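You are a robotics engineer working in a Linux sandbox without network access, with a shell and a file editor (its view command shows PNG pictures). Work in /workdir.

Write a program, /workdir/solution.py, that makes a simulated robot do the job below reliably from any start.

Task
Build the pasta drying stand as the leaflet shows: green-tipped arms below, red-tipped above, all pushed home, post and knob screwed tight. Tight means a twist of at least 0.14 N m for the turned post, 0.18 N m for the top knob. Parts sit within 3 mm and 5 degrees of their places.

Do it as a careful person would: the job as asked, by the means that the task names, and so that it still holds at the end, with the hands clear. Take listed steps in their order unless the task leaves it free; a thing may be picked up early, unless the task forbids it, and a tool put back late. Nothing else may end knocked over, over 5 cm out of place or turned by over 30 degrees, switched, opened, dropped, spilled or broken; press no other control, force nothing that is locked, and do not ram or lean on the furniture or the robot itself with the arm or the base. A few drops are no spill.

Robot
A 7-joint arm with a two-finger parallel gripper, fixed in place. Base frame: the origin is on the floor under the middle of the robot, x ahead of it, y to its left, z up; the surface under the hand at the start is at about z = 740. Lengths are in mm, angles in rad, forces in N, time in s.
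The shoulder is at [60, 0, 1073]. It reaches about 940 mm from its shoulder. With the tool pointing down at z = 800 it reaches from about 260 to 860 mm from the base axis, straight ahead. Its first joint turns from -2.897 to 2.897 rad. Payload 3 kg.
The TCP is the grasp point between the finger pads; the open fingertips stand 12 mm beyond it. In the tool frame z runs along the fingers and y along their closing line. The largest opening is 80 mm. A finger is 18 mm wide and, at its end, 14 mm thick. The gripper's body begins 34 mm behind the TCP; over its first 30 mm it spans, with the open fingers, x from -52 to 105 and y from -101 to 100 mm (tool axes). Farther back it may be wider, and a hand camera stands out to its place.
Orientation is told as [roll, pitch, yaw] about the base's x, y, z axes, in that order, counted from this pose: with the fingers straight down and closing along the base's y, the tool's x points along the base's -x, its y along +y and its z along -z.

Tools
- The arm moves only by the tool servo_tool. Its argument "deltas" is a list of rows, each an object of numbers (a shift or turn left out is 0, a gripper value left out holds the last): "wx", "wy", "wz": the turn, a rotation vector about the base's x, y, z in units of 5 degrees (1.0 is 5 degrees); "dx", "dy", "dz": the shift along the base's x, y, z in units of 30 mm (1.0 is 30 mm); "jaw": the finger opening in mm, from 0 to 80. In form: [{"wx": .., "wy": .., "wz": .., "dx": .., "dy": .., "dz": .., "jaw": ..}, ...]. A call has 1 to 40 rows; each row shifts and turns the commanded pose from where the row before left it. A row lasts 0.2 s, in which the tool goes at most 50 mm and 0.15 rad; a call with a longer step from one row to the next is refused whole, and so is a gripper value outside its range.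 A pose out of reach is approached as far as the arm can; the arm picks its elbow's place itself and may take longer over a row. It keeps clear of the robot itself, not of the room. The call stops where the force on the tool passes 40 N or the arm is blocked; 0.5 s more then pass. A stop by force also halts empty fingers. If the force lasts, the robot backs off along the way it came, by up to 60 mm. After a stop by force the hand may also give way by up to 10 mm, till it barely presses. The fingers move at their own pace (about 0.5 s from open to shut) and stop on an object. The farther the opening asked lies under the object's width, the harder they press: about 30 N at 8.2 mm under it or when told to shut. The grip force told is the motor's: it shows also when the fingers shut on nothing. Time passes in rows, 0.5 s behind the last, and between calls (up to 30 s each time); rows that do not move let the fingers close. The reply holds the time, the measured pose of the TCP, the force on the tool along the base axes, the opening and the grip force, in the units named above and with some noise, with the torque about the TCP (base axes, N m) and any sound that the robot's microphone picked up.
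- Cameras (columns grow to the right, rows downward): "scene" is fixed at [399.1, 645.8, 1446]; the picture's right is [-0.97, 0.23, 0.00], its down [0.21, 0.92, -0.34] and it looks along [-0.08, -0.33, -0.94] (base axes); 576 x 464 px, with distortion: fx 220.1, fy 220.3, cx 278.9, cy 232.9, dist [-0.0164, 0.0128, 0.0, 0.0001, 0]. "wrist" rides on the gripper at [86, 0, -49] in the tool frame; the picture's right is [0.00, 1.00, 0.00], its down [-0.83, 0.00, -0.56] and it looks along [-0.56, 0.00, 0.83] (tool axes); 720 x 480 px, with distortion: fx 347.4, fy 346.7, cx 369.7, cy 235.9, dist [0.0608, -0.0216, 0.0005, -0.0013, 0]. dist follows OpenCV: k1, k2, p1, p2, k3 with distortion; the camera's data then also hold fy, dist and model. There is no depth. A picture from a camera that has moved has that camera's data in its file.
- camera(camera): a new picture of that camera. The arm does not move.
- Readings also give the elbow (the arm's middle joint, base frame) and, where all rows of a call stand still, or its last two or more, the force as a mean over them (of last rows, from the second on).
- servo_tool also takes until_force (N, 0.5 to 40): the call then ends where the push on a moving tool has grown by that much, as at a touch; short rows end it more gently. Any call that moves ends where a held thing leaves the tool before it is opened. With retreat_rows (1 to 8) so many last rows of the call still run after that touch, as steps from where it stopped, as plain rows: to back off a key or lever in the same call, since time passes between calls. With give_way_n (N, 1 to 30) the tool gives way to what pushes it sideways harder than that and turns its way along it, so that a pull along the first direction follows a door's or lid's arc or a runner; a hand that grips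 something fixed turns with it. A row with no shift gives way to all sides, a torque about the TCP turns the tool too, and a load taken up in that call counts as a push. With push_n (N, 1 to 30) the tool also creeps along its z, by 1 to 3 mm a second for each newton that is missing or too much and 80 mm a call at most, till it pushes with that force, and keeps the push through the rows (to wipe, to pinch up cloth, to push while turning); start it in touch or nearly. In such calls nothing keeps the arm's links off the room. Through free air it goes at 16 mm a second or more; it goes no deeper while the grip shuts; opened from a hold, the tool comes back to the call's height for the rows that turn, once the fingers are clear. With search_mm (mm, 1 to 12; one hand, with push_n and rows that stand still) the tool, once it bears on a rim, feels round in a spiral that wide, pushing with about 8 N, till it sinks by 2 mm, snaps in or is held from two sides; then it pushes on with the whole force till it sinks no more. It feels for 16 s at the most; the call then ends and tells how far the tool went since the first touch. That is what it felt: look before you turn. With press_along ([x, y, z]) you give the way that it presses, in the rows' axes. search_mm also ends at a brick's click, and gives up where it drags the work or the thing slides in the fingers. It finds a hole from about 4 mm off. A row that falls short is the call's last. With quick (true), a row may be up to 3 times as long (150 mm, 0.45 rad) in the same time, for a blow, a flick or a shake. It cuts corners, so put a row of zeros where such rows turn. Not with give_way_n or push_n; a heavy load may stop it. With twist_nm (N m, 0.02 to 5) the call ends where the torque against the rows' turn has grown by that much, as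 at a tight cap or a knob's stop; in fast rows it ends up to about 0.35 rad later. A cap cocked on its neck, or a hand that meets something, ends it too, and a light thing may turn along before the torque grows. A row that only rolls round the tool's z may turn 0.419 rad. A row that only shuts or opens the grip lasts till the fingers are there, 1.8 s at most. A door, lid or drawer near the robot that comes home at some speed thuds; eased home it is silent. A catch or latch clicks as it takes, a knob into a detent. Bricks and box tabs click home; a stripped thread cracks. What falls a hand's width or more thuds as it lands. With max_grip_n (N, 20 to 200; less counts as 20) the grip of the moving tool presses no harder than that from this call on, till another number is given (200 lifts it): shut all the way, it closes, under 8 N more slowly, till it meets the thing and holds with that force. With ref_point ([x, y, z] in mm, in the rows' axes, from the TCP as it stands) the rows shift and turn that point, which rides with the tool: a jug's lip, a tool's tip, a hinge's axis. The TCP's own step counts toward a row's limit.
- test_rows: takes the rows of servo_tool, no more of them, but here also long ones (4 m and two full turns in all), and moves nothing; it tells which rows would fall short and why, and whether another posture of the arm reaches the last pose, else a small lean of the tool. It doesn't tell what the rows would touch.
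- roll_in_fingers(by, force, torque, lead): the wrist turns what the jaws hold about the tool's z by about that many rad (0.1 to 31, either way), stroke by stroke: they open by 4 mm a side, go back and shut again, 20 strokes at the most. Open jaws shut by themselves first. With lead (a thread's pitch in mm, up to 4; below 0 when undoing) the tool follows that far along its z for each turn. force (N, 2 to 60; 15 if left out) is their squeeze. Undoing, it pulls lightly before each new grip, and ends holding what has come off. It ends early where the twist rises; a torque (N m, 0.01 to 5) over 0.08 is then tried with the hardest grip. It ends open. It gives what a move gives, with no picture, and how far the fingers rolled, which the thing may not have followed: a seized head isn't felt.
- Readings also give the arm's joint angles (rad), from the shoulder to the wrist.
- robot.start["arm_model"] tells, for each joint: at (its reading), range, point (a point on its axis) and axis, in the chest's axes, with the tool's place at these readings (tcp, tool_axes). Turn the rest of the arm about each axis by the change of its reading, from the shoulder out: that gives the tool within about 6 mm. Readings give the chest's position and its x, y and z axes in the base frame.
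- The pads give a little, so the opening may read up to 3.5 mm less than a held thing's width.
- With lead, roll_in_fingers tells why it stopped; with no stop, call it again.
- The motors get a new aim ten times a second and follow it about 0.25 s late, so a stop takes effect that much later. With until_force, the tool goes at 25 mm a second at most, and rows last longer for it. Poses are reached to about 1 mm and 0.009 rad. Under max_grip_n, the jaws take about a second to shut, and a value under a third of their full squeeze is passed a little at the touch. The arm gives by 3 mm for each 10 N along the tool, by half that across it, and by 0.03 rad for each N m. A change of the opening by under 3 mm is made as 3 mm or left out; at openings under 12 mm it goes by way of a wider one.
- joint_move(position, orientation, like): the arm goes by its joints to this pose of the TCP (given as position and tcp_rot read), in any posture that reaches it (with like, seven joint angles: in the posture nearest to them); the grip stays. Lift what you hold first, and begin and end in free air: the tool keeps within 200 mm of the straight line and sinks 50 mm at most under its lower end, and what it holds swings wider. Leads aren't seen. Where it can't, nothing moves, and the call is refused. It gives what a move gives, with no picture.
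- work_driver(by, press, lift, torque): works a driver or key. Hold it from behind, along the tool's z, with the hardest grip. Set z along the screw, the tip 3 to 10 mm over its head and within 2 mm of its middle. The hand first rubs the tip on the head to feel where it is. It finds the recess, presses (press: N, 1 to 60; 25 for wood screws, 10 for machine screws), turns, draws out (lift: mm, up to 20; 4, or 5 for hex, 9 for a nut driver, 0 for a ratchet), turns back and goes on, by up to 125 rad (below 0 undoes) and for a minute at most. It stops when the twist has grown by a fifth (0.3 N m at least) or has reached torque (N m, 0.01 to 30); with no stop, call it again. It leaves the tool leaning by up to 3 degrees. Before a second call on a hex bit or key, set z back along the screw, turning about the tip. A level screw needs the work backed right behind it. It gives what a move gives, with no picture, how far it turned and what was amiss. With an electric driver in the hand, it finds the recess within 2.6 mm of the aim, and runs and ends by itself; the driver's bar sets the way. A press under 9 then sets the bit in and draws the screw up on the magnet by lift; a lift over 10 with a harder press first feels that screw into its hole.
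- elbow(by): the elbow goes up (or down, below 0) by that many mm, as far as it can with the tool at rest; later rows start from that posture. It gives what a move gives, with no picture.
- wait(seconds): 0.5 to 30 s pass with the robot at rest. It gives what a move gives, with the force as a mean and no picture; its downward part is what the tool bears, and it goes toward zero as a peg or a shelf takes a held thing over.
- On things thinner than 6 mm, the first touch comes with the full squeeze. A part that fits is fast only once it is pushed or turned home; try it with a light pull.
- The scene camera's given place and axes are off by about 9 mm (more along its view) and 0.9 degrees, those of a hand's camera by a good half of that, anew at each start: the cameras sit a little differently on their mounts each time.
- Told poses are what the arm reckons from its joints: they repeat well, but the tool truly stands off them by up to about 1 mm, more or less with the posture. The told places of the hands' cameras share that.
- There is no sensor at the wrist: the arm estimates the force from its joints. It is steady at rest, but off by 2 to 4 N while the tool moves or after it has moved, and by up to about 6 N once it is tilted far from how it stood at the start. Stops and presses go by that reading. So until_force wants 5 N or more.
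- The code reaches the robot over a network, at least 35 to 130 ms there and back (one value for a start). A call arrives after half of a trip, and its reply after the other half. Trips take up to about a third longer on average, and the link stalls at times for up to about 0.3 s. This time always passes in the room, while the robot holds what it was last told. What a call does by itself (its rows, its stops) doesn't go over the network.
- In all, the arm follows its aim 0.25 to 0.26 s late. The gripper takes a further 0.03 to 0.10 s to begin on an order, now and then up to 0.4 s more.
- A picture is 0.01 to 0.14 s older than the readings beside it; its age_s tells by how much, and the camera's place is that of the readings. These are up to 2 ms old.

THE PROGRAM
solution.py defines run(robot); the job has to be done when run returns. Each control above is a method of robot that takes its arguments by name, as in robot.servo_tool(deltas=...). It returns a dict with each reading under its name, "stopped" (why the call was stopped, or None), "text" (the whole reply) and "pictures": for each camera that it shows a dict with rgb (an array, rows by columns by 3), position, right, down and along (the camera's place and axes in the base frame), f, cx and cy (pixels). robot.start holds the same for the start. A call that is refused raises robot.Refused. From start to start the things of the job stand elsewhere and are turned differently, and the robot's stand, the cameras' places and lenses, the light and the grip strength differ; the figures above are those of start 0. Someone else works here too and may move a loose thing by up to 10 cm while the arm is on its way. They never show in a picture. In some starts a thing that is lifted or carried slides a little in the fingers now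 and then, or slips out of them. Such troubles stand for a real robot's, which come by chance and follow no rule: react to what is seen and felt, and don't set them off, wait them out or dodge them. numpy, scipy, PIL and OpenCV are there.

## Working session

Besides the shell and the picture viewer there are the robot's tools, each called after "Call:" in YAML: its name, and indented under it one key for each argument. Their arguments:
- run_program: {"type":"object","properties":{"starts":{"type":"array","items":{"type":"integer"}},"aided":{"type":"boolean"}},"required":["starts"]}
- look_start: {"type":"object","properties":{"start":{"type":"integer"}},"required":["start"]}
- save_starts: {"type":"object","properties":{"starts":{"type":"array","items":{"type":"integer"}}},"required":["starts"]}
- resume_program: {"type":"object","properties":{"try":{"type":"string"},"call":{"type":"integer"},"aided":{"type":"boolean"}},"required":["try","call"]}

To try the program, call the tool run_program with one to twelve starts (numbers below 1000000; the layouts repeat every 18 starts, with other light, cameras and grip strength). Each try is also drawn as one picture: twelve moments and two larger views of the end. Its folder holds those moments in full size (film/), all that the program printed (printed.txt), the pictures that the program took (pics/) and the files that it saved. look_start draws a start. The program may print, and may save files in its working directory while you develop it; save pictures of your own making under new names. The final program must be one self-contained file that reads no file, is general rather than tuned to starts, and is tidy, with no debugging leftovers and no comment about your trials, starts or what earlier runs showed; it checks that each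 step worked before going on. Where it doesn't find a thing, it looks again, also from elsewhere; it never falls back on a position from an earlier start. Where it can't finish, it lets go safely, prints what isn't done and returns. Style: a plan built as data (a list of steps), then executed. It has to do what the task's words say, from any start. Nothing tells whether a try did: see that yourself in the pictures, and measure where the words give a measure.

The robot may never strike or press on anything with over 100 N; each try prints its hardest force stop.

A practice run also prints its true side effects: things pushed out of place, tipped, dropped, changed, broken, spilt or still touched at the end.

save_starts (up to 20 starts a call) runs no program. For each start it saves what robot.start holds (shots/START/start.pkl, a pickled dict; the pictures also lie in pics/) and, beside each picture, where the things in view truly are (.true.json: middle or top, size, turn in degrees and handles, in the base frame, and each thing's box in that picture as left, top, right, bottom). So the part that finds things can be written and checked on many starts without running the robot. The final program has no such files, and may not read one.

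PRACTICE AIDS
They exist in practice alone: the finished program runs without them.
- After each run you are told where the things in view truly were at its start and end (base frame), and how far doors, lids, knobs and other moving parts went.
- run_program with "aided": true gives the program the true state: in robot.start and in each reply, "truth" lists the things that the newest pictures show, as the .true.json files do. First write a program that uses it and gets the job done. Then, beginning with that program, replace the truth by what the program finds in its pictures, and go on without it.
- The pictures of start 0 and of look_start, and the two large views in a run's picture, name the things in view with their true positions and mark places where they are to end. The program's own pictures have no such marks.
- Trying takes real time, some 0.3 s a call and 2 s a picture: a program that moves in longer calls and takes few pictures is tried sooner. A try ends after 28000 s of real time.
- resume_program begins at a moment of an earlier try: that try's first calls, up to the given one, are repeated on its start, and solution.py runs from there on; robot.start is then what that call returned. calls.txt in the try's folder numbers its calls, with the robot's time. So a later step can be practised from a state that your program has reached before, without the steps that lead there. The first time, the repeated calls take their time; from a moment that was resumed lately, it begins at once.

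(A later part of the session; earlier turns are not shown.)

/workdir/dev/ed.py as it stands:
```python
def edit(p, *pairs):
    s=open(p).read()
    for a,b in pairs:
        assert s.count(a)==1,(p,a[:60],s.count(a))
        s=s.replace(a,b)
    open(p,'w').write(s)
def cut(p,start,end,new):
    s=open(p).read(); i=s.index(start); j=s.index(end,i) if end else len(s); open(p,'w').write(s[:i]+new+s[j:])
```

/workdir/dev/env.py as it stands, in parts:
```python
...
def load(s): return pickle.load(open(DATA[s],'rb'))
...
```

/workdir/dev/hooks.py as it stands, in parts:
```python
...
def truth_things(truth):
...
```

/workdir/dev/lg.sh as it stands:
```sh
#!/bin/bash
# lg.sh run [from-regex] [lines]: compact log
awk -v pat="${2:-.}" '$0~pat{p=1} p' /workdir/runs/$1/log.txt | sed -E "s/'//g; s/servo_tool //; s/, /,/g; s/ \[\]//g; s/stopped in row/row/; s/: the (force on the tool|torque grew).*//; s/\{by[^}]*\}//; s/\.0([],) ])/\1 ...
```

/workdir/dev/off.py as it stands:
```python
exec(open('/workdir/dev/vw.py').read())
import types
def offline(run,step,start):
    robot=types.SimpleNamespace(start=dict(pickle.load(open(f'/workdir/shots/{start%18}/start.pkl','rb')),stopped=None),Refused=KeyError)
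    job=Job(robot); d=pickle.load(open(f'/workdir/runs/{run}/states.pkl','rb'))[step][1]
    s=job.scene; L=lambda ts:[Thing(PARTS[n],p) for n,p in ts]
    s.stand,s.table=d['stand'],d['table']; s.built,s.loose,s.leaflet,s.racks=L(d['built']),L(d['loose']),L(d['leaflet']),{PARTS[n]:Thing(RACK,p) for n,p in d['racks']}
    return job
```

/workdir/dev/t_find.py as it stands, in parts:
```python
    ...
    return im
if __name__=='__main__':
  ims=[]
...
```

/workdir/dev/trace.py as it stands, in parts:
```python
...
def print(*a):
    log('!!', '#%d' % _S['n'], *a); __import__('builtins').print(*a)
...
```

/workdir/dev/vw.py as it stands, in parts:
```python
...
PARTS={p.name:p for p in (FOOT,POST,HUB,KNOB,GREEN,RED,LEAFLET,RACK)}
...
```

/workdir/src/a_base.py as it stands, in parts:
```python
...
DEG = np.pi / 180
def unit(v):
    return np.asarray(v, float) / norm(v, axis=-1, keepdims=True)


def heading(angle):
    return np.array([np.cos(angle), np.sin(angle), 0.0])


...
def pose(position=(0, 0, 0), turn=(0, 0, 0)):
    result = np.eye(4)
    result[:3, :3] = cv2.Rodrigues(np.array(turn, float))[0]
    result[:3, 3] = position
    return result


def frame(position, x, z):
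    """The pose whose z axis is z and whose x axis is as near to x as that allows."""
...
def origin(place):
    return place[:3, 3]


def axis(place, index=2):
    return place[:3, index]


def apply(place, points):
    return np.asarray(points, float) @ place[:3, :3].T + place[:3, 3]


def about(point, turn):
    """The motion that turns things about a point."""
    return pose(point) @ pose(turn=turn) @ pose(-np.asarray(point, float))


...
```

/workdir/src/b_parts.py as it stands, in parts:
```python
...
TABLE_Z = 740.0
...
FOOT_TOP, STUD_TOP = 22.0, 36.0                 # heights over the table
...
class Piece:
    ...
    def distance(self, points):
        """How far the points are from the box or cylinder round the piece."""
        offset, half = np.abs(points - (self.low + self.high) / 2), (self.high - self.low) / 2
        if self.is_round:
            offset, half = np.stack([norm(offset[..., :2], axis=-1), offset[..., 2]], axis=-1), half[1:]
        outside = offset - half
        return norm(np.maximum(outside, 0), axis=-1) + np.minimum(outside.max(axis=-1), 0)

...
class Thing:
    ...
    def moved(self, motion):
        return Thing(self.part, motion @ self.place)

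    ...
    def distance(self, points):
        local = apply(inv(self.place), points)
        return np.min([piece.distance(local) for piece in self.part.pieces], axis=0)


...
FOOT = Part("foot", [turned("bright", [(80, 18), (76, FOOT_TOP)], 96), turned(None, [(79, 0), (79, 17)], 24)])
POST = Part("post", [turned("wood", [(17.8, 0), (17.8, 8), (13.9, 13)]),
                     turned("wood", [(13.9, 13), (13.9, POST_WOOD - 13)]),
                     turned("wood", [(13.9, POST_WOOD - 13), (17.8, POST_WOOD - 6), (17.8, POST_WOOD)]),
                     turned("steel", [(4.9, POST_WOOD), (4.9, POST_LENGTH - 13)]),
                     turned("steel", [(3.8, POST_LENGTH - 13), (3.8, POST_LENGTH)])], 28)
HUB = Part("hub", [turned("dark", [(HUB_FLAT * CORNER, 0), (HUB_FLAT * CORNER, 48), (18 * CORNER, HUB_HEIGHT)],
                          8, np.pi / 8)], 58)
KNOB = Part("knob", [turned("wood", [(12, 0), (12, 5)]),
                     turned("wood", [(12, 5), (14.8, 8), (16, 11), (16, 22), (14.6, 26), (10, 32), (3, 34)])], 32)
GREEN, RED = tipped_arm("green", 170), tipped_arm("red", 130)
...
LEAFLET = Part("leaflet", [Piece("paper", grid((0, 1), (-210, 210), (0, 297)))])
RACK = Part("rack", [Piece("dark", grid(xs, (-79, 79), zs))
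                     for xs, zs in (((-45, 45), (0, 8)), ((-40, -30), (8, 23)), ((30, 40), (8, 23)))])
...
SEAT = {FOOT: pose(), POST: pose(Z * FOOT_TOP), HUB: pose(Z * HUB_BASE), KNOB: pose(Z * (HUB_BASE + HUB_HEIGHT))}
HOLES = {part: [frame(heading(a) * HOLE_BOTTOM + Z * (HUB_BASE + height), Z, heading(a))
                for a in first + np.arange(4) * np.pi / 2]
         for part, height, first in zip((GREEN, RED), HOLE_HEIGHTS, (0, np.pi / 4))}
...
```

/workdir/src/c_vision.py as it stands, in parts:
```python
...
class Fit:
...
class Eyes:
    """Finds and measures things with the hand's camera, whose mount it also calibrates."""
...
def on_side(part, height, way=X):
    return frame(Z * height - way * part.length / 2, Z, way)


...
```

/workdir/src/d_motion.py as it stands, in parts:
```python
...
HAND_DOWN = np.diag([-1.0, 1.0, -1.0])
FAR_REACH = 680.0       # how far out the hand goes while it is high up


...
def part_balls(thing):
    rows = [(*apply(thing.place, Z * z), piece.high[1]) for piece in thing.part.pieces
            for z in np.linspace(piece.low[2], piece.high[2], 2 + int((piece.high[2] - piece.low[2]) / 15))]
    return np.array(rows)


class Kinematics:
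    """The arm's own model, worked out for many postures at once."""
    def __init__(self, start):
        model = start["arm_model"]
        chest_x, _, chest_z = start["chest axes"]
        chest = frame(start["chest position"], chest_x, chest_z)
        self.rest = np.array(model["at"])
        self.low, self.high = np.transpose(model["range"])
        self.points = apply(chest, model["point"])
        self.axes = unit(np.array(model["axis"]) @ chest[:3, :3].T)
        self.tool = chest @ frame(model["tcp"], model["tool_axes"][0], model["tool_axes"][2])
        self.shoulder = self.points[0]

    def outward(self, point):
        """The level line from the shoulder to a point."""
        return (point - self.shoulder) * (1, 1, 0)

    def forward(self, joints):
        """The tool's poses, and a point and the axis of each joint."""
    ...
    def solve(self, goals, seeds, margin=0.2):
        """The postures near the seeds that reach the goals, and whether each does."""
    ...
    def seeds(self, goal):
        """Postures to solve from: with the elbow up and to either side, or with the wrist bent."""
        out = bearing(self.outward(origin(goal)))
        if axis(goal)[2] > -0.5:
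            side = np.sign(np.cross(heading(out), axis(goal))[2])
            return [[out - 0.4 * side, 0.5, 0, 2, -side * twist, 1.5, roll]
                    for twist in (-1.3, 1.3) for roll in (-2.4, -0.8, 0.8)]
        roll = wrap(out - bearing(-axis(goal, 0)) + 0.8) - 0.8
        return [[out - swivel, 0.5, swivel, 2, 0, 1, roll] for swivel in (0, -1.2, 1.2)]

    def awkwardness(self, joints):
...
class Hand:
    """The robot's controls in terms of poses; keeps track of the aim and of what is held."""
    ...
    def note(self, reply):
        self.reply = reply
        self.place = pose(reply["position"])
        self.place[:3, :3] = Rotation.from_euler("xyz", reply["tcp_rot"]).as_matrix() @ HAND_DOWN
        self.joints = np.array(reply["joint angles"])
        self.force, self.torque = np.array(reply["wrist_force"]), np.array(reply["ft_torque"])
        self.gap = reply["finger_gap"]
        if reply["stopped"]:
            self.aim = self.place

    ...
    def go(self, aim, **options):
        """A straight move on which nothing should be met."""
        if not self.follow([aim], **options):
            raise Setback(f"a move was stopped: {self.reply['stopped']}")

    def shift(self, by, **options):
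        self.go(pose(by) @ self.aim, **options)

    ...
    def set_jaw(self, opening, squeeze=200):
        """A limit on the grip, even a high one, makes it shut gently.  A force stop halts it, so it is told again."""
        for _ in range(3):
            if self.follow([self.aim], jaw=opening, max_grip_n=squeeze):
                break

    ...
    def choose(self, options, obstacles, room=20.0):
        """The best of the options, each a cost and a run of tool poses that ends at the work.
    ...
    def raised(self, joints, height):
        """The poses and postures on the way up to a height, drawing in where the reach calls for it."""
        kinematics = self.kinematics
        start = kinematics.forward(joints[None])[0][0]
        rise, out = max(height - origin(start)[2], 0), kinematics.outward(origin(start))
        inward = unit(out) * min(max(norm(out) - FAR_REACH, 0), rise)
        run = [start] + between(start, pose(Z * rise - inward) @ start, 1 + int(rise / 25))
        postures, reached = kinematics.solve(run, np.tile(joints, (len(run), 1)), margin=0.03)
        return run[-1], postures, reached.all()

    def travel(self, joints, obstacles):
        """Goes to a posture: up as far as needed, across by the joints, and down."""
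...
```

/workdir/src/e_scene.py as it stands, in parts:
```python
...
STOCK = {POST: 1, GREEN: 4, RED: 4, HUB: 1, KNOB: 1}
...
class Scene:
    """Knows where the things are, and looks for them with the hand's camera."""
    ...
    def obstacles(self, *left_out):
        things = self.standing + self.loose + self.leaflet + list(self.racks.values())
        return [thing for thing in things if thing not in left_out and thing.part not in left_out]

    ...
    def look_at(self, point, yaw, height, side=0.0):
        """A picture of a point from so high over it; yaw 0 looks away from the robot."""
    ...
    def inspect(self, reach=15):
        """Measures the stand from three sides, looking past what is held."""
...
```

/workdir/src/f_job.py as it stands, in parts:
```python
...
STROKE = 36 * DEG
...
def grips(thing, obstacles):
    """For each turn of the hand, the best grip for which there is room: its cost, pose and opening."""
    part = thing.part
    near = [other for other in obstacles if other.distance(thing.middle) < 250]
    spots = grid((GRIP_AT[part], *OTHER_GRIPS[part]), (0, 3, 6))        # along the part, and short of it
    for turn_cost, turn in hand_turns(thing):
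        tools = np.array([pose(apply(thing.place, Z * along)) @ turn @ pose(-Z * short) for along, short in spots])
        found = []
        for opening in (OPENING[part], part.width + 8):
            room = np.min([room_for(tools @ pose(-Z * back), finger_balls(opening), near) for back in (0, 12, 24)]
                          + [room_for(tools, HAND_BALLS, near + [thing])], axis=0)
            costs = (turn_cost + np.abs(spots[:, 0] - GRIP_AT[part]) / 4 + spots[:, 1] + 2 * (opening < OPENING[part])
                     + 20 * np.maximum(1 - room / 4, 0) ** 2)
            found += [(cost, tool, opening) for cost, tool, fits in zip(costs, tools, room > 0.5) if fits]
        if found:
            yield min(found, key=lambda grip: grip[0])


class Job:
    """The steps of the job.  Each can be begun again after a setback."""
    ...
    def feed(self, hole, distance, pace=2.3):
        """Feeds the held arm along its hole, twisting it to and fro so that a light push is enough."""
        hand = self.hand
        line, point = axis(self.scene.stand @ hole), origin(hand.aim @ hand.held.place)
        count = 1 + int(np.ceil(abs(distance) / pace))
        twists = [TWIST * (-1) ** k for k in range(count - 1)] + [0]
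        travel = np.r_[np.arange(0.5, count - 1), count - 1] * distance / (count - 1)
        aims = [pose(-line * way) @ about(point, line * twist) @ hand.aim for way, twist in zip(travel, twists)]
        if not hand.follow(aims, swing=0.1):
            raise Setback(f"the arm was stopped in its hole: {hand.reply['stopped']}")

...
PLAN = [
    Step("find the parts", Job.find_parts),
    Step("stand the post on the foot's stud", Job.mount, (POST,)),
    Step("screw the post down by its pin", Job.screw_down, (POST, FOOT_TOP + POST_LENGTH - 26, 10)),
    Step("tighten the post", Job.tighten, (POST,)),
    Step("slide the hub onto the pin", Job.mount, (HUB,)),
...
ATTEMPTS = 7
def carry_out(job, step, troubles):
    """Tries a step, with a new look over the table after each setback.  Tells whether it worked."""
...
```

```bash
cd /workdir && cat > dev/x.py <<'E'
exec(open('/workdir/dev/ed.py').read())
edit('src/d_motion.py',("""        return [[out - swivel, 0.5, swivel, 2, 0, 1, roll] for swivel in (0, -1.2, 1.2)]
""","""        rolls = [angle for angle in roll + np.array([0, -2, 2]) * np.pi if self.low[6] - 1.2 < angle < self.high[6] + 1.2]
        return [[out - swivel, 0.5, swivel, 2, 0, 1, angle] for swivel in (0, -1.2, 1.2) for angle in rolls]
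"""))
E
python dev/x.py
cat > dev/dry.py <<'E'
"""kinematic dry run: python dev/dry.py seed layouts..."""
exec(open('/workdir/dev/vw.py').read())
import json, time, types, traceback
class Fake:
    class Refused(Exception): pass
    def __init__(s,lay):
        s.start=dict(pickle.load(open(f'/workdir/shots/{lay}/start.pkl','rb')),stopped=None); s.k=Kinematics(s.start); s.q=np.array(s.start['joint angles']); s.gap=80; s.notes=[]; s.n=0
        s.T=s.k.forward(s.q[None])[0][0]
    def reply(s):
        s.n+=1
        with warnings.catch_warnings():
            warnings.simplefilter('ignore'); r=Rotation.from_matrix(s.T[:3,:3]@HAND_DOWN).as_euler('xyz')
        return {'position':origin(s.T).copy(),'tcp_rot':r,'joint angles':s.q,'wrist_force':[0,0,0],'ft_torque':[0,0,0],'finger_gap':s.gap,'stopped':None,'text':''}
    def servo_tool(s,deltas,**k):
        bad=0
        for d in deltas:
            s.T=pose(np.array([d['dx'],d['dy'],d['dz']])*30)@about(origin(s.T),np.array([d['wx'],d['wy'],d['wz']])*5*DEG)@s.T
            q,ok=s.k.solve([s.T],s.q[None],0.02); s.q=q[0]; bad+=not ok[0]
            if 'jaw' in d: s.gap=d['jaw']
        if bad: s.notes.append('short@%s:%s'%(s.step[:22],traceback.extract_stack()[-4].name))
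        return s.reply()
    def joint_move(s,position,orientation,like): s.q=np.array(like); s.T=s.k.forward(s.q[None])[0][0]; return s.reply()
def truth_of(lay):
    seen={}
    for f in glob.glob(f'/workdir/shots/{lay}/pics/*.true.json'):
        d=json.load(open(f)); d=d['things'] if isinstance(d,dict) else d
        for t in d: seen[(t['name'],tuple(t['centre']))]=t
    return list(seen.values())
Eyes.look=lambda s: None
Hand.check_hold=lambda s: None
Hand.roll=lambda s,**k:(40,'x')
Hand.feel=lambda s,by,**k:(s.shift(by),False)[1]
Scene.foot_shift=lambda s,v,limit=0: np.zeros(3)
Scene.check_hold=lambda s,v: 0
Scene.locate=lambda s,t: np.eye(4)
Scene.seen_hold=lambda s,v,l=0: s.hand.held.place
Scene.fit_stand=lambda s,v,r: None
def _inspect(s,reach=0): [s.look_at(apply(s.stand,Z*FOOT_TOP),yaw,310,110 if s.hand.held else 0) for yaw in (-80,0,80)]
Scene.inspect=_inspect; Scene.confirm_top=lambda s:(s.inspect(),0)[1]
Eyes.fit=lambda s,*a,**k: Fit(np.eye(4),{'a':1},1)
def _close(s,w,squeeze=0): s.hand.set_jaw(w)
Job.close_on=_close
Job.lower=lambda s,goal,rim: s.hand.go(goal@inv(s.hand.held.place))
Job.arm_gap=lambda s,h: 10
def _wring(s,part,point): s.hand.go(about(point,-Z*STROKE)@s.hand.aim); return 1
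Job.wring=_wring
def dry(lay,rng,jitter):
    r=Fake(lay); job=Job(r); sc=job.scene; things=truth_things(truth_of(lay))
    foot=[t for t in things if t.part is FOOT][0]; sc.stand=foot.place; sc.leaflet=[t for t in things if t.part is LEAFLET]; sc.loose=[t for t in things if t.part in STOCK]
    for part in (GREEN,RED):
        f=[t for t in sc.loose if t.part is part]
        sc.racks[part]=Thing(RACK,frame(np.mean([t.middle for t in f],axis=0)*(1,1,0)+Z*TABLE_Z,axis(f[0].place),Z))
    a,b=(origin(t.place) for t in sc.racks.values()); u=unit(a-b); v=np.cross(u,Z); m=(a+b)/2
    sc.table=np.array([(m+u*i*600+v*j*300)[:2] for i,j in ((-1,-1),(-1,1),(1,1),(1,-1))],np.float32)[:,None]
    if jitter: 
        thing=[t for t in sc.loose if t.part in SEAT][rng.integers(3)]
        for _ in range(50):
            new=thing.moved(pose(heading(rng.uniform(0,7))*rng.uniform(30,100))@about(thing.middle,Z*rng.uniform(-.4,.4)))
            if min(o.distance(part_balls(new)[:,:3]).min() for o in sc.obstacles(thing))>new.part.width/2+15: thing.place=new.place; break
    def survey():
        if not job.hand.held: job.hand.set_jaw(80)
        job.hand.travel(job.hand.choose([(0,[frame(origin(sc.stand)*(1,1,0)+Z*1180,-job.hand.kinematics.outward(origin(sc.stand)),-Z)])],sc.obstacles())[1],sc.obstacles()); sc.inspect()
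    job.survey=survey
    t0=time.time()
    for step in PLAN:
        r.step=step.name
        for attempt in range(3):
            try:
                if attempt: survey()
                step.action(job,*step.arguments); break
            except Setback as e: r.notes.append('%s: %s (%s)'%(step.name[:26],e,'>'.join(f.name for f in traceback.extract_tb(e.__traceback__)[1:-1])))
        else: r.notes.append('FAILED'); break
    print(lay,'%.0fs'%(time.time()-t0),'moved %.0f'%norm(origin(sc.stand)-origin(foot.place)),'; '.join(dict.fromkeys(r.notes)),flush=True)
if __name__=='__main__':
    seed=int(sys.argv[1])
    for lay in [int(a) for a in sys.argv[2:]] or range(18): dry(lay,np.random.default_rng(seed*100+lay),seed)
E
ls shots/0/pics; python -c "
import json;d=json.load(open('/workdir/shots/0/pics/000_scene.true.json'));print(str(d)[:400])"; timeout 200 python dev/dry.py 0 4; dev/lg.sh 036_start13 '== slide the hub' 8
```

```text
000_scene.json
000_scene.png
000_scene.true.json
000_wrist.json
000_wrist.png
000_wrist.true.json
{'time_s': 0.0, 'things': [{'name': 'marble foot', 'centre': [301.0, 513.0, 758.0], 'size': [160.0, 160.0, 36.0], 'yaw': -36.0, 'tilt': 0, 'foot_top_z': [740.0, 776.0], 'box': [274, 234, 324, 284]}, {'name': 'arm hub', 'centre': [581.0, 514.0, 768.0], 'size': [58.0, 58.0, 56.0], 'yaw': -119.0, 'tilt': 0, 'foot_top_z': [740.0, 796.0], 'box': [198, 265, 223, 288]}, {'name': 'long green-tipped arm', 
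== slide the hub onto the pin #118 t 280.4
 hover #119 hub [-0,0,38] lean [0,0,-1] open 80
 locate #120 hub {da:0.73} moved [0.7,-0.5,0] err [0.3,0.4,0] yaw -44.5 tilt 0.0/0
!! #126 Setback in slide the hub onto the pin:there is no free way for the arm
 REFUSED #127 joint_move it found no way there; nothing moved [-0.96,0.05,1.98,2.85,-0.15,0.32,-1.46] [0.93,-0.19,-0,1.96,-0,1.61,-0] [331,360,1180]
 REFUSED #128 joint_move it found no way there; nothing moved [-0.96,0.05,1.98,2.85,-0.15,0.32,-1.46] [0.01,-0.07,0.97,2.39,-0.07,0.98,-0.71] [325,361,961]
 sweep [(53,0.61),(85,0.33),(21,0.31)]
 stand 3 {st:0.93,wo:0.99,br:0.99} [319.5,542.9] err [-0.5,0.9,-0.5] tilt 0.0/0Traceback (most recent call last):
  File "/workdir/dev/dry.py", line 76, in <module>
    for lay in [int(a) for a in sys.argv[2:]] or range(18): dry(lay,np.random.default_rng(seed*100+lay),seed)
                                                            ~~~^^^^^^^^^^^^^^^^^^^^^^^^^^^^^^^^^^^^^^^^^^^^^^
  File "/workdir/dev/dry.py", line 70, in dry
    step.action(job,*step.arguments); break
    ~~~~~~~~~~~^^^^^^^^^^^^^^^^^^^^^
  File "src", line 1370, in make_room
IndexError: list index out of range
```

```bash
cd /workdir && cat > dev/x.py <<'E'
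exec(open('/workdir/dev/ed.py').read())
cut('dev/dry.py','def truth_of(lay):','Eyes.look=','''def state_of(lay):
    for f in sorted(glob.glob('/workdir/runs/*/states.pkl'),reverse=True):
        if int(f.split('start')[1].split('/')[0])%18==lay:
            d=pickle.load(open(f,'rb')).get("stand the post on the foot's stud")
            if d and len(d[1]['loose'])==11: return d[1]
''')
cut('dev/dry.py','    r=Fake(lay); job=Job(r)','    for part in (GREEN,RED):','''    d=state_of(lay)
    if d is None: return print(lay,'no state')
    r=Fake(lay); job=Job(r); sc=job.scene; L=lambda ts:[Thing(PARTS[n],p) for n,p in ts]
    sc.stand,sc.table,sc.loose,sc.leaflet=d['stand'],d['table'],L(d['loose']),L(d['leaflet']); foot=Thing(FOOT,sc.stand)
''')
cut('dev/dry.py','    a,b=(origin(t.place)','    if jitter','')
E
python dev/x.py; (timeout 560 python dev/dry.py 0 0 1 2 3 4 5 6 7 8 > dev/o1.txt 2>&1 &  timeout 560 python dev/dry.py 0 9 10 11 12 13 14 15 16 17 > dev/o2.txt 2>&1; wait); cat dev/o1.txt dev/o2.txt | cut -c1-400
```

```text
0 14s moved 22 
1 13s moved 30 
2 14s moved 177 
3 11s moved 20 
4 13s moved 22 
5 15s moved 0 
6 14s moved 64 
7 14s moved 57 
8 13s moved 0 
9 13s moved 0 
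10 13s moved 22 
11 13s moved 0 
12 12s moved 92 
13 13s moved 82 
14 13s moved 82 
15 15s moved 108 
16 14s moved 63 
17 14s moved 0 short@push red-tipped arm 1 :insert; short@push red-tipped arm 1 :finish_feed
```

```bash
cd /workdir; cat > dev/x.py <<'E'
exec(open('/workdir/dev/ed.py').read())
edit('src/d_motion.py',("""FAR_REACH = 680.0       # how far out the hand goes while it is high up
""","""HIGH_REACH = 400.0, 680.0       # how near and how far the hand goes while it is high up
"""),
("""        inward = unit(out) * min(max(norm(out) - FAR_REACH, 0), rise)
""","""        inward = unit(out) * np.clip(norm(out) - np.clip(norm(out), *HIGH_REACH), -rise / 2, rise)
"""),("drawing in where the reach calls for it","drawing in or out where the reach calls for it"))
E
python dev/x.py
cat > dev/drops.py <<'E'
"""python dev/drops.py seed count: offline graspability of dropped parts"""
__name__='x'; exec(open('/workdir/dev/dry.py').read())
import copy
def snapshots(lay):
    d=state_of(lay); r=Fake(lay); job=Job(r); sc=job.scene; L=lambda ts:[Thing(PARTS[n],p) for n,p in ts]
    sc.stand,sc.table,sc.loose,sc.leaflet=d['stand'],d['table'],L(d['loose']),L(d['leaflet'])
    for part in (GREEN,RED):
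        f=[t for t in sc.loose if t.part is part]
        sc.racks[part]=Thing(RACK,frame(np.mean([t.middle for t in f],axis=0)*(1,1,0)+Z*TABLE_Z,axis(f[0].place),Z))
    out={}
    for i,step in enumerate(PLAN[1:-2],1):
        r.step=step.name; P=lambda ts:[(t.part.name,t.place) for t in ts]
        snap=dict(stand=sc.stand,table=sc.table,built=P(sc.built),loose=P(sc.loose),leaflet=P(sc.leaflet),racks=[(k.name,t.place) for k,t in sc.racks.items()])
        before=list(sc.loose); step.action(job,*step.arguments)
        gone=[k for k,t in enumerate(before) if t not in sc.loose]
        if gone: out[i]=(snap,gone[0])
    return out
def load_snap(lay):
    f=f'/workdir/dev/snap{lay}.pkl'
    if not os.path.exists(f): pickle.dump(snapshots(lay),open(f,'wb'))
    return pickle.load(open(f,'rb'))
def case(n):
    rng=np.random.default_rng(n); lay=int(rng.integers(18)); S=load_snap(lay); i=list(S)[rng.integers(len(S))]; d,k=S[i]
    r=Fake(lay); job=Job(r); s=job.scene; L=lambda ts:[Thing(PARTS[n],p) for n,p in ts]
    s.stand,s.table=d['stand'],d['table']; s.built,s.loose,s.leaflet,s.racks=L(d['built']),L(d['loose']),L(d['leaflet']),{PARTS[n]:Thing(RACK,p) for n,p in d['racks']}
    thing=s.loose[k]; part=thing.part; home=thing.place; job.source=home
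    if hasattr(job,'homes'): job.homes[part]=home
    while True:
        c=thing.middle+(origin(s.stand)-thing.middle)*(0 if rng.random()<.6 else rng.random())+rng.normal(0,55,3); c[2]=TABLE_Z
        if cv2.pointPolygonTest(s.table,tuple(c[:2]),True)<part.length/3: continue
        rad=18 if part is POST else part.width/2
        lie=pose(turn=Z*rng.uniform(0,7)) if part in (HUB,KNOB) and rng.random()<.3 else on_side(part,rad,heading(rng.uniform(0,7)))
        for lift in ((0,22,30) if part in HOLES else (0,)):
            new=Thing(part,pose(c+Z*lift)@lie); b=part_balls(new)
            if min((o.distance(b[:,:3])-b[:,3]).min() for o in s.obstacles(thing))>-1.2 and (lift==0 or min(o.distance(new.middle-Z*10) for o in s.obstacles(thing))<8): break
        else: continue
        break
    thing.place=new.place; step=PLAN[i]; r.step=step.name
    info='%d L%d %s lift%d %s rs%.0f leaf%.0f reach%.0f'%(n,lay,step.name[:24],lift,'lying' if thing.lying else 'up',norm((thing.middle-origin(s.stand))[:2]),s.leaflet[0].distance(thing.middle),norm(job.hand.kinematics.outward(thing.middle)))
    def survey():
        if not job.hand.held: job.hand.set_jaw(80)
        s.inspect()
    job.survey=survey
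    if part in HOLES:       # as if it were the last of its kind
        s.others=[t for t in s.loose if t.part is part and t is not thing]; hov=job.hover; job.hover=lambda things,*a:hov([t for t in things if t not in s.others],*a)
    return job,step,info
if sys.argv[0].endswith('drops.py'):
  ok=0; cases=[int(a) for a in sys.argv[2:]] if sys.argv[1]=='c' else range(int(sys.argv[1]),int(sys.argv[2]))
  for n in cases:
    job,step,info=case(n); notes=[]
    job.survey()
    print_=print; print=lambda *a: notes.append(a[0].split(': ')[-1]+' ('+'>'.join(f.name for f in traceback.extract_tb(sys.exc_info()[2])[2:-1] if f.name not in ('visit',))+')'); ATTEMPTS=4
    done=carry_out(job,step,(Setback,)); print=print_; ok+=done
    if not done or len(sys.argv)<4 or sys.argv[1]=='c': print(info,done,'; '.join(dict.fromkeys(notes+job.hand.robot.notes)),flush=True)
  print('ok',ok,'of',len(cases))
E
(timeout 570 python dev/drops.py 0 80 > dev/o1.txt 2>&1 & sleep 20; timeout 550 python dev/drops.py 80 160 > dev/o2.txt 2>&1; wait); cat dev/o1.txt dev/o2.txt | cut -c1-230
```

```text
0 L15 push red-tipped arm 1 ho lift30 lying rs310 leaf203 reach553 True 
1 L8 push green-tipped arm 3  lift30 lying rs268 leaf331 reach747 True 
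2 L15 set the knob on the pin lift0 up rs180 leaf121 reach627 True 
3 L14 stand the post on the fo lift0 lying rs252 leaf136 reach639 True 
4 L13 push red-tipped arm 4 ho lift0 lying rs468 leaf203 reach641 False the hand cannot get at a red-tipped arm (insert>fetch><lambda>)
5 L12 push red-tipped arm 2 ho lift0 lying rs165 leaf237 reach532 False the hand cannot get at a red-tipped arm (insert>fetch><lambda>)
6 L8 push green-tipped arm 3  lift0 lying rs266 leaf416 reach696 False the hand cannot get at a green-tipped arm (insert>fetch><lambda>)
7 L17 push green-tipped arm 4  lift0 lying rs419 leaf417 reach689 False the hand cannot get at a green-tipped arm (insert>fetch><lambda>)
8 L12 push green-tipped arm 1  lift0 lying rs335 leaf153 reach745 False the hand cannot get at a green-tipped arm (insert>fetch><lambda>)
9 L7 push red-tipped arm 3 ho lift22 lying rs271 leaf266 reach484 True 
10 L13 push red-tipped arm 4 ho lift0 lying rs458 leaf292 reach517 False the hand cannot get at a red-tipped arm (insert>fetch><lambda>)
11 L2 slide the hub onto the p lift0 lying rs271 leaf330 reach439 True 
12 L11 set the knob on the pin lift0 lying rs247 leaf98 reach691 True 
13 L16 push red-tipped arm 3 ho lift22 lying rs343 leaf298 reach506 True 
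14 L2 push red-tipped arm 3 ho lift0 lying rs459 leaf385 reach449 False the hand cannot get at a red-tipped arm (insert>fetch><lambda>)
15 L16 push red-tipped arm 1 ho lift0 lying rs166 leaf299 reach426 False the hand cannot get at a red-tipped arm (insert>fetch><lambda>)
16 L9 push green-tipped arm 4  lift0 lying rs397 leaf349 reach853 False the hand cannot get at a green-tipped arm (insert>fetch><lambda>)
17 L13 push red-tipped arm 3 ho lift0 lying rs412 leaf292 reach472 False the hand cannot get at a red-tipped arm (insert>fetch><lambda>)
18 L16 push green-tipped arm 2  lift0 lying rs319 leaf354 reach645 False the hand cannot get at a green-tipped arm (insert>fetch><lambda>)
19 L10 push green-tipped arm 2  lift30 lying rs290 leaf287 reach655 True 
20 L16 push green-tipped arm 1  lift0 lying rs193 leaf290 reach590 False the hand cannot get at a green-tipped arm (insert>fetch><lambda>)
21 L5 push red-tipped arm 2 ho lift0 lying rs176 leaf187 reach591 False the hand cannot get at a red-tipped arm (insert>fetch><lambda>)
22 L13 push green-tipped arm 2  lift30 lying rs318 leaf347 reach745 True 
23 L0 push red-tipped arm 1 ho lift0 lying rs148 leaf313 reach497 False the hand cannot get at a red-tipped arm (insert>fetch><lambda>)
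24 L6 push green-tipped arm 1  lift30 lying rs283 leaf323 reach720 True 
25 L9 slide the hub onto the p lift0 up rs225 leaf207 reach651 True 
26 L15 push green-tipped arm 3  lift0 lying rs266 leaf158 reach803 False the hand cannot get at a green-tipped arm (insert>fetch><lambda>)
27 L0 push red-tipped arm 1 ho lift30 lying rs370 leaf286 reach588 True 
28 L11 push red-tipped arm 3 ho lift22 lying rs64 leaf295 reach511 False the hand cannot get at a red-tipped arm (insert>fetch><lambda>)
29 L16 stand the post on the fo lift0 lying rs161 leaf169 reach573 True 
30 L1 set the knob on the pin lift0 lying rs290 leaf437 reach425 True 
31 L9 push red-tipped arm 3 ho lift0 lying rs146 leaf267 reach587 False the hand cannot get at a red-tipped arm (insert>fetch><lambda>)
32 L15 slide the hub onto the p lift0 lying rs423 leaf303 reach618 True 
33 L15 push green-tipped arm 2  lift30 lying rs266 leaf216 reach763 True 
34 L1 stand the post on the fo lift0 lying rs217 leaf119 reach782 True 
35 L1 push green-tipped arm 1  lift0 lying rs150 leaf262 reach705 False the hand cannot get at a green-tipped arm (insert>fetch><lambda>)
36 L6 slide the hub onto the p lift0 lying rs171 leaf97 reach727 True 
37 L2 push red-tipped arm 1 ho lift0 lying rs272 leaf122 reach636 False the hand cannot get at a red-tipped arm (insert>fetch><lambda>)
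38 L4 push green-tipped arm 3  lift22 lying rs335 leaf177 reach760 True 
39 L17 push green-tipped arm 3  lift30 lying rs302 leaf314 reach638 True 
40 L10 push red-tipped arm 2 ho lift0 lying rs326 leaf354 reach562 False the hand cannot get at a red-tipped arm (insert>fetch><lambda>)
41 L11 push red-tipped arm 4 ho lift22 lying rs462 leaf334 reach591 True 
42 L1 push red-tipped arm 2 ho lift0 lying rs122 leaf363 reach515 False the hand cannot get at a red-tipped arm (insert>fetch><lambda>)
43 L9 push red-tipped arm 1 ho lift0 lying rs180 leaf245 reach610 False the hand cannot get at a red-tipped arm (insert>fetch><lambda>)
44 L12 slide the hub onto the p lift0 lying rs317 leaf100 reach679 True 
45 L16 push green-tipped arm 4  lift0 lying rs178 leaf350 reach536 False the hand cannot get at a green-tipped arm (insert>fetch><lambda>)
46 L9 push red-tipped arm 3 ho lift22 lying rs87 leaf294 reach564 True 
47 L1 push red-tipped arm 2 ho lift0 lying rs215 leaf424 reach441 False the hand cannot get at a red-tipped arm (insert>fetch><lambda>)
48 L2 push green-tipped arm 2  lift30 lying rs338 leaf238 reach839 True 
49 L0 push green-tipped arm 1  lift0 lying rs177 leaf300 reach652 False the hand cannot get at a green-tipped arm (insert>fetch><lambda>)
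50 L14 push red-tipped arm 2 ho lift30 lying rs442 leaf226 reach645 True 
51 L6 push red-tipped arm 4 ho lift0 lying rs155 leaf306 reach470 False the hand cannot get at a red-tipped arm (insert>fetch><lambda>)
52 L17 push green-tipped arm 4  lift22 lying rs331 leaf335 reach651 True 
53 L13 stand the post on the fo lift0 lying rs208 leaf205 reach687 True 
54 L5 set the knob on the pin lift0 lying rs259 leaf82 reach692 True 
55 L17 push red-tipped arm 3 ho lift0 lying rs443 leaf315 reach587 False the hand cannot get at a red-tipped arm (insert>fetch><lambda>)
56 L6 push red-tipped arm 1 ho lift0 lying rs346 leaf155 reach628 False the hand cannot get at a red-tipped arm (insert>fetch><lambda>)
57 L1 push red-tipped arm 1 ho lift0 lying rs446 leaf163 reach745 False the hand cannot get at a red-tipped arm (insert>fetch><lambda>)
58 L9 push green-tipped arm 1  lift0 lying rs193 leaf375 reach608 False the hand cannot get at a green-tipped arm (insert>fetch><lambda>)
59 L14 push green-tipped arm 4  lift22 lying rs395 leaf308 reach772 True 
60 L3 push green-tipped arm 1  lift0 lying rs128 leaf259 reach688 False the hand cannot get at a green-tipped arm (insert>fetch><lambda>)
61 L7 push green-tipped arm 2  lift0 lying rs189 leaf283 reach612 False the hand cannot get at a green-tipped arm (insert>fetch><lambda>)
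62 L8 push green-tipped arm 4  lift0 lying rs94 leaf435 reach435 False the hand cannot get at a green-tipped arm (insert>fetch><lambda>)
63 L8 push green-tipped arm 4  lift22 lying rs332 leaf359 reach806 True 
64 L9 push red-tipped arm 4 ho lift22 lying rs365 leaf271 reach630 True 
65 L3 stand the post on the fo lift0 lying rs249 leaf154 reach714 True 
66 L16 push red-tipped arm 4 ho lift0 lying rs456 leaf399 reach526 False the hand cannot get at a red-tipped arm (insert>fetch><lambda>)
67 L14 push green-tipped arm 2  lift30 lying rs351 leaf284 reach735 False the place is out of reach (insert)
68 L8 push green-tipped arm 3  lift30 lying rs320 leaf399 reach773 True 
69 L0 push green-tipped arm 4  lift22 lying rs390 leaf330 reach814 True 
70 L11 push green-tipped arm 2  lift30 lying rs334 leaf245 reach783 True 
71 L17 set the knob on the pin lift0 up rs167 leaf203 reach603 True 
72 L17 push red-tipped arm 3 ho lift30 lying rs423 leaf220 reach646 True 
73 L14 push green-tipped arm 3  lift0 lying rs416 leaf300 reach800 False the hand cannot get at a green-tipped arm (insert>fetch><lambda>)
74 L3 push red-tipped arm 3 ho lift30 lying rs519 leaf311 reach687 True 
75 L11 set the knob on the pin lift0 lying rs273 leaf127 reach658 True 
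76 L10 push red-tipped arm 2 ho lift0 lying rs212 leaf363 reach466 False the hand cannot get at a red-tipped arm (insert>fetch><lambda>)
77 L1 push red-tipped arm 2 ho lift0 lying rs604 leaf360 reach740 False the hand cannot get at a red-tipped arm (insert>fetch><lambda>)
78 L13 push green-tipped arm 2  lift0 lying rs182 leaf159 reach743 False the hand cannot get at a green-tipped arm (insert>fetch><lambda>)
79 L1 push red-tipped arm 4 ho lift0 lying rs549 leaf353 reach679 False the hand cannot get at a red-tipped arm (insert>fetch><lambda>)
ok 40 of 80
80 L16 push red-tipped arm 2 ho lift30 lying rs397 leaf335 reach524 True 
81 L1 push green-tipped arm 2  lift30 lying rs268 leaf274 reach791 True 
82 L12 push red-tipped arm 4 ho lift0 lying rs454 leaf390 reach603 False the hand cannot get at a red-tipped arm (insert>fetch><lambda>)
83 L13 push green-tipped arm 1  lift0 lying rs195 leaf323 reach625 False the hand cannot get at a green-tipped arm (insert>fetch><lambda>)
84 L11 push red-tipped arm 2 ho lift22 lying rs74 leaf249 reach561 False the hand cannot get at a red-tipped arm (insert>fetch><lambda>)
85 L12 stand the post on the fo lift0 lying rs109 leaf359 reach444 True 
86 L17 push green-tipped arm 4  lift0 lying rs407 leaf290 reach755 False the hand cannot get at a green-tipped arm (insert>fetch><lambda>)
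87 L11 push green-tipped arm 4  lift22 lying rs308 leaf295 reach727 True 
88 L9 set the knob on the pin lift0 up rs107 leaf331 reach523 True 
89 L15 push green-tipped arm 4  lift0 lying rs382 leaf275 reach872 False the hand cannot get at a green-tipped arm (insert>fetch><lambda>)
90 L11 push green-tipped arm 2  lift0 lying rs165 leaf254 reach642 False the hand cannot get at a green-tipped arm (insert>fetch><lambda>)
91 L13 push green-tipped arm 1  lift22 lying rs86 leaf227 reach637 True 
92 L8 push green-tipped arm 4  lift22 lying rs338 leaf304 reach831 True 
93 L17 push red-tipped arm 4 ho lift0 lying rs220 leaf202 reach537 False the hand cannot get at a red-tipped arm (insert>fetch><lambda>)
94 L0 set the knob on the pin lift0 up rs177 leaf125 reach743 True 
95 L8 push green-tipped arm 3  lift22 lying rs68 leaf378 reach525 True 
96 L14 push red-tipped arm 2 ho lift0 lying rs101 leaf387 reach389 False the hand cannot get at a red-tipped arm (insert>fetch><lambda>)
97 L2 push red-tipped arm 1 ho lift0 lying rs201 leaf197 reach559 False the hand cannot get at a red-tipped arm (insert>fetch><lambda>)
98 L6 push red-tipped arm 4 ho lift22 lying rs401 leaf247 reach579 True 
99 L17 push green-tipped arm 3  lift22 lying rs380 leaf298 reach723 False the hand cannot get at a green-tipped arm (insert>fetch><lambda>)
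100 L13 push red-tipped arm 3 ho lift22 lying rs74 leaf150 reach647 False the hand cannot get at a red-tipped arm (insert>fetch><lambda>)
101 L5 push red-tipped arm 4 ho lift22 lying rs419 leaf336 reach517 True 
102 L7 slide the hub onto the p lift0 lying rs186 leaf156 reach588 True 
103 L9 push green-tipped arm 1  lift0 lying rs175 leaf276 reach666 False the hand cannot get at a green-tipped arm (insert>fetch><lambda>)
104 L12 push red-tipped arm 3 ho lift22 lying rs370 leaf358 reach537 True 
105 L5 push red-tipped arm 1 ho lift0 lying rs340 leaf190 reach610 False the hand cannot get at a red-tipped arm (insert>fetch><lambda>)
106 L9 push red-tipped arm 4 ho lift22 lying rs477 leaf213 reach732 True 
107 L1 push red-tipped arm 1 ho lift0 lying rs354 leaf175 reach690 False the hand cannot get at a red-tipped arm (insert>fetch><lambda>)
108 L0 push red-tipped arm 3 ho lift0 lying rs458 leaf215 reach756 False the hand cannot get at a red-tipped arm (insert>fetch><lambda>)
109 L9 push green-tipped arm 3  lift0 lying rs155 leaf353 reach595 False the hand cannot get at a green-tipped arm (insert>fetch><lambda>)
110 L10 push red-tipped arm 4 ho lift0 lying rs435 leaf275 reach744 False the hand cannot get at a red-tipped arm (insert>fetch><lambda>)
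111 L8 slide the hub onto the p lift0 up rs258 leaf197 reach551 True 
112 L3 slide the hub onto the p lift0 up rs362 leaf183 reach681 True 
113 L5 stand the post on the fo lift0 lying rs119 leaf261 reach635 True 
114 L2 push red-tipped arm 2 ho lift30 lying rs354 leaf174 reach611 True 
115 L11 push red-tipped arm 1 ho lift0 lying rs196 leaf225 reach560 False the hand cannot get at a red-tipped arm (insert>fetch><lambda>)
116 L4 slide the hub onto the p lift0 lying rs229 leaf63 reach646 True 
117 L2 push red-tipped arm 3 ho lift0 lying rs180 leaf200 reach557 False the hand cannot get at a red-tipped arm (insert>fetch><lambda>)
118 L7 push red-tipped arm 4 ho lift0 lying rs191 leaf306 reach428 False the hand cannot get at a red-tipped arm (insert>fetch><lambda>)
119 L7 push red-tipped arm 4 ho lift22 lying rs59 leaf310 reach457 False the hand cannot get at a red-tipped arm (insert>fetch><lambda>)
120 L5 push red-tipped arm 3 ho lift22 lying rs402 leaf324 reach515 True 
121 L4 push green-tipped arm 4  lift22 lying rs331 leaf244 reach723 True 
122 L15 push red-tipped arm 3 ho lift22 lying rs334 leaf194 reach567 True 
123 L0 push red-tipped arm 1 ho lift30 lying rs346 leaf215 reach640 True 
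124 L15 push red-tipped arm 2 ho lift22 lying rs69 leaf203 reach617 False the hand cannot get at a red-tipped arm (insert>fetch><lambda>)
125 L8 push red-tipped arm 3 ho lift0 lying rs121 leaf381 reach412 False the hand cannot get at a red-tipped arm (insert>fetch><lambda>)
126 L5 stand the post on the fo lift0 lying rs154 leaf132 reach731 True 
127 L9 stand the post on the fo lift0 lying rs203 leaf137 reach729 True 
128 L12 push red-tipped arm 1 ho lift0 lying rs236 leaf271 reach515 False the hand cannot get at a red-tipped arm (insert>fetch><lambda>)
129 L9 push green-tipped arm 2  lift22 lying rs232 leaf335 reach679 True 
130 L13 push green-tipped arm 2  lift30 lying rs319 leaf319 reach774 True 
131 L8 push red-tipped arm 1 ho lift22 lying rs61 leaf313 reach503 False the hand cannot get at a red-tipped arm (insert>fetch><lambda>)
132 L15 slide the hub onto the p lift0 up rs401 leaf276 reach624 True 
133 L9 push red-tipped arm 4 ho lift0 lying rs114 leaf240 reach617 False the hand cannot get at a red-tipped arm (insert>fetch><lambda>)
134 L14 push red-tipped arm 4 ho lift0 lying rs520 leaf322 reach646 False the hand cannot get at a red-tipped arm (insert>fetch><lambda>)
135 L8 push green-tipped arm 4  lift22 lying rs291 leaf271 reach789 True 
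136 L17 slide the hub onto the p lift0 up rs310 leaf77 reach667 True 
137 L8 push red-tipped arm 3 ho lift22 lying rs437 leaf277 reach481 True 
138 L11 push green-tipped arm 4  lift0 lying rs150 leaf365 reach542 False the hand cannot get at a green-tipped arm (insert>fetch><lambda>)
139 L7 push green-tipped arm 2  lift22 lying rs296 leaf249 reach709 True 
140 L11 push red-tipped arm 1 ho lift0 lying rs261 leaf243 reach543 False the hand cannot get at a red-tipped arm (insert>fetch><lambda>)
141 L7 push red-tipped arm 2 ho lift30 lying rs316 leaf291 reach485 True 
142 L0 stand the post on the fo lift0 lying rs228 leaf347 reach631 True 
143 L16 push green-tipped arm 2  lift22 lying rs86 leaf256 reach541 True 
144 L5 push red-tipped arm 2 ho lift0 lying rs153 leaf368 reach432 False the hand cannot get at a red-tipped arm (insert>fetch><lambda>)
145 L9 push green-tipped arm 4  lift0 lying rs401 leaf501 reach742 False the hand cannot get at a green-tipped arm (insert>fetch><lambda>)
146 L15 push red-tipped arm 2 ho lift30 lying rs371 leaf302 reach470 True 
147 L1 push red-tipped arm 4 ho lift0 lying rs182 leaf343 reach523 False the hand cannot get at a red-tipped arm (insert>fetch><lambda>)
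148 L1 push red-tipped arm 1 ho lift0 lying rs499 leaf205 reach758 False the hand cannot get at a red-tipped arm (insert>fetch><lambda>)
149 L5 stand the post on the fo lift0 lying rs208 leaf203 reach732 True 
150 L9 stand the post on the fo lift0 lying rs272 leaf77 reach801 True 
151 L13 push green-tipped arm 3  lift0 lying rs417 leaf366 reach867 False the hand cannot get at a green-tipped arm (insert>fetch><lambda>)
152 L12 set the knob on the pin lift0 lying rs158 leaf252 reach517 True 
153 L12 push red-tipped arm 4 ho lift0 lying rs481 leaf400 reach627 False the hand cannot get at a red-tipped arm (insert>fetch><lambda>)
154 L5 push green-tipped arm 4  lift22 lying rs374 leaf340 reach797 True 
155 L2 push green-tipped arm 1  lift0 lying rs235 leaf147 reach778 False the hand cannot get at a green-tipped arm (insert>fetch><lambda>)
156 L17 slide the hub onto the p lift0 up rs178 leaf251 reach489 True 
157 L0 set the knob on the pin lift0 up rs171 leaf116 reach708 True 
158 L7 push red-tipped arm 4 ho lift0 lying rs208 leaf328 reach407 False the hand cannot get at a red-tipped arm (insert>fetch><lambda>)
159 L15 push red-tipped arm 2 ho lift30 lying rs372 leaf228 reach552 True 
ok 43 of 80
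```

```bash
cd /workdir && sed -i 's/(0, 3, 6))        # along/(0, 3, 7, 9))        # along/' src/f_job.py && sed -i "s/if not done or len(sys.argv)<4 or sys.argv\[1\]=='c': print(info,done,'; '.join(dict.fromkeys(notes+job.hand.robot.notes)),flush=True)/if not done or sys.argv[1]=='c': print((info+' '+'; '.join(dict.fromkeys(notes+job.hand.robot.notes))).replace('-tipped arm','').replace('push ','').replace('the hand cannot get at a','NOGRIP').replace('(insert>fetch><lambda>)','').replace('lying',''),flush=True)/" dev/drops.py && cat > dev/d2.sh <<'E'
#!/bin/bash
cd /workdir; (timeout 570 python dev/drops.py ${1:-0} ${2:-80} > dev/o1.txt 2>&1 & timeout 570 python dev/drops.py ${2:-80} ${3:-160} > dev/o2.txt 2>&1; wait); cat dev/o1.txt dev/o2.txt | cut -c1-200 | head -50
E
chmod +x dev/d2.sh; dev/d2.sh
```

```text
10 L13 red 4 ho lift0  rs458 leaf292 reach517 NOGRIP red 
16 L9 green 4  lift0  rs397 leaf349 reach853 NOGRIP green 
23 L0 red 1 ho lift0  rs148 leaf313 reach497 NOGRIP red 
26 L15 green 3  lift0  rs266 leaf158 reach803 there is no room for the hand (insert)
28 L11 red 3 ho lift22  rs64 leaf295 reach511 NOGRIP red 
31 L9 red 3 ho lift0  rs146 leaf267 reach587 NOGRIP red 
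40 L10 red 2 ho lift0  rs326 leaf354 reach562 NOGRIP red 
47 L1 red 2 ho lift0  rs215 leaf424 reach441 NOGRIP red 
60 L3 green 1  lift0  rs128 leaf259 reach688 NOGRIP green 
62 L8 green 4  lift0  rs94 leaf435 reach435 NOGRIP green 
67 L14 green 2  lift30  rs351 leaf284 reach735 the place is out of reach (insert)
79 L1 red 4 ho lift0  rs549 leaf353 reach679 NOGRIP red 
ok 68 of 80
84 L11 red 2 ho lift22  rs74 leaf249 reach561 NOGRIP red 
86 L17 green 4  lift0  rs407 leaf290 reach755 NOGRIP green 
89 L15 green 4  lift0  rs382 leaf275 reach872 NOGRIP green 
93 L17 red 4 ho lift0  rs220 leaf202 reach537 NOGRIP red 
96 L14 red 2 ho lift0  rs101 leaf387 reach389 NOGRIP red 
100 L13 red 3 ho lift22  rs74 leaf150 reach647 NOGRIP red 
117 L2 red 3 ho lift0  rs180 leaf200 reach557 NOGRIP red 
119 L7 red 4 ho lift22  rs59 leaf310 reach457 NOGRIP red 
124 L15 red 2 ho lift22  rs69 leaf203 reach617 NOGRIP red 
125 L8 red 3 ho lift0  rs121 leaf381 reach412 NOGRIP red 
131 L8 red 1 ho lift22  rs61 leaf313 reach503 NOGRIP red 
133 L9 red 4 ho lift0  rs114 leaf240 reach617 NOGRIP red 
144 L5 red 2 ho lift0  rs153 leaf368 reach432 NOGRIP red 
151 L13 green 3  lift0  rs417 leaf366 reach867 NOGRIP green 
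ok 66 of 80
```

```bash
cd /workdir; for f in runs/0[23]*/log.txt; do grep -H -B0 -E "held thing left|slipped out" $f | grep -v "^.*raise" | sed -E 's/runs\/([0-9]+_start[0-9]+)\/log.txt:/\1/; s/F \[.*gap/gap/; s/servo_tool//; s/stopped in //; s/: the held.*\[/ [/' | cut -c1-150; done | head -40
```

```text
028_start0     #182 joint_move {} p [395.2, 516.9, 1116.9] gap 0.0 [] the held thing left the tool; the comman ['heard: thud']
028_start0!! #182 Setback in 'slide the hub onto the pin': the hub slipped out of the fingers
034_start11     #50  {} p [247.0, 651.1, 823.7] gap 0.0 [] row 2 []
034_start11!! #50 Setback in 'stand the post on the foot's stud': the post slipped out of the fingers
--
034_start11     #184  {} p [371.2, 397.4, 843.6] gap 6.5 [] row 2 []
034_start11!! #184 Setback in 'slide the hub onto the pin': the hub slipped out of the fingers
--
034_start11!! #790 Setback in 'push green-tipped arm 4 home': the green-tipped arm slipped out of the fingers
--
034_start11     #827 joint_move {} p [119.6, 625.0, 1049.6] gap 0.0 [] the held thing left the tool; the comman ['heard: thud']
034_start11!! #827 Setback in 'push green-tipped arm 4 home': the green-tipped arm slipped out of the fingers
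034_start4     #32  {} p [177.7, 669.1, 990.4] gap 0.0 [] row 5 ['heard: thud']
034_start4!! #32 Setback in 'stand the post on the foot's stud': the post slipped out of the fingers
034_start8     #410  {} p [581.8, -58.9, 1050.1] gap 0.0 [] row 6 ['heard: thud, thud']
034_start8!! #410 Setback in 'push red-tipped arm 2 home': the red-tipped arm slipped out of the fingers
035_start0     #398  {} p [191.6, 599.0, 958.3] gap 0.0 [] row 8 ['heard: thud']
--
035_start0<run_path>.Setback: the red-tipped arm slipped out of the fingers
035_start2     #242  {} p [391.5, 329.3, 1093.9] gap 0.0 [] row 7 ['heard: thud']
035_start2!! #242 Setback in 'slide the hub onto the pin': the hub slipped out of the fingers
```

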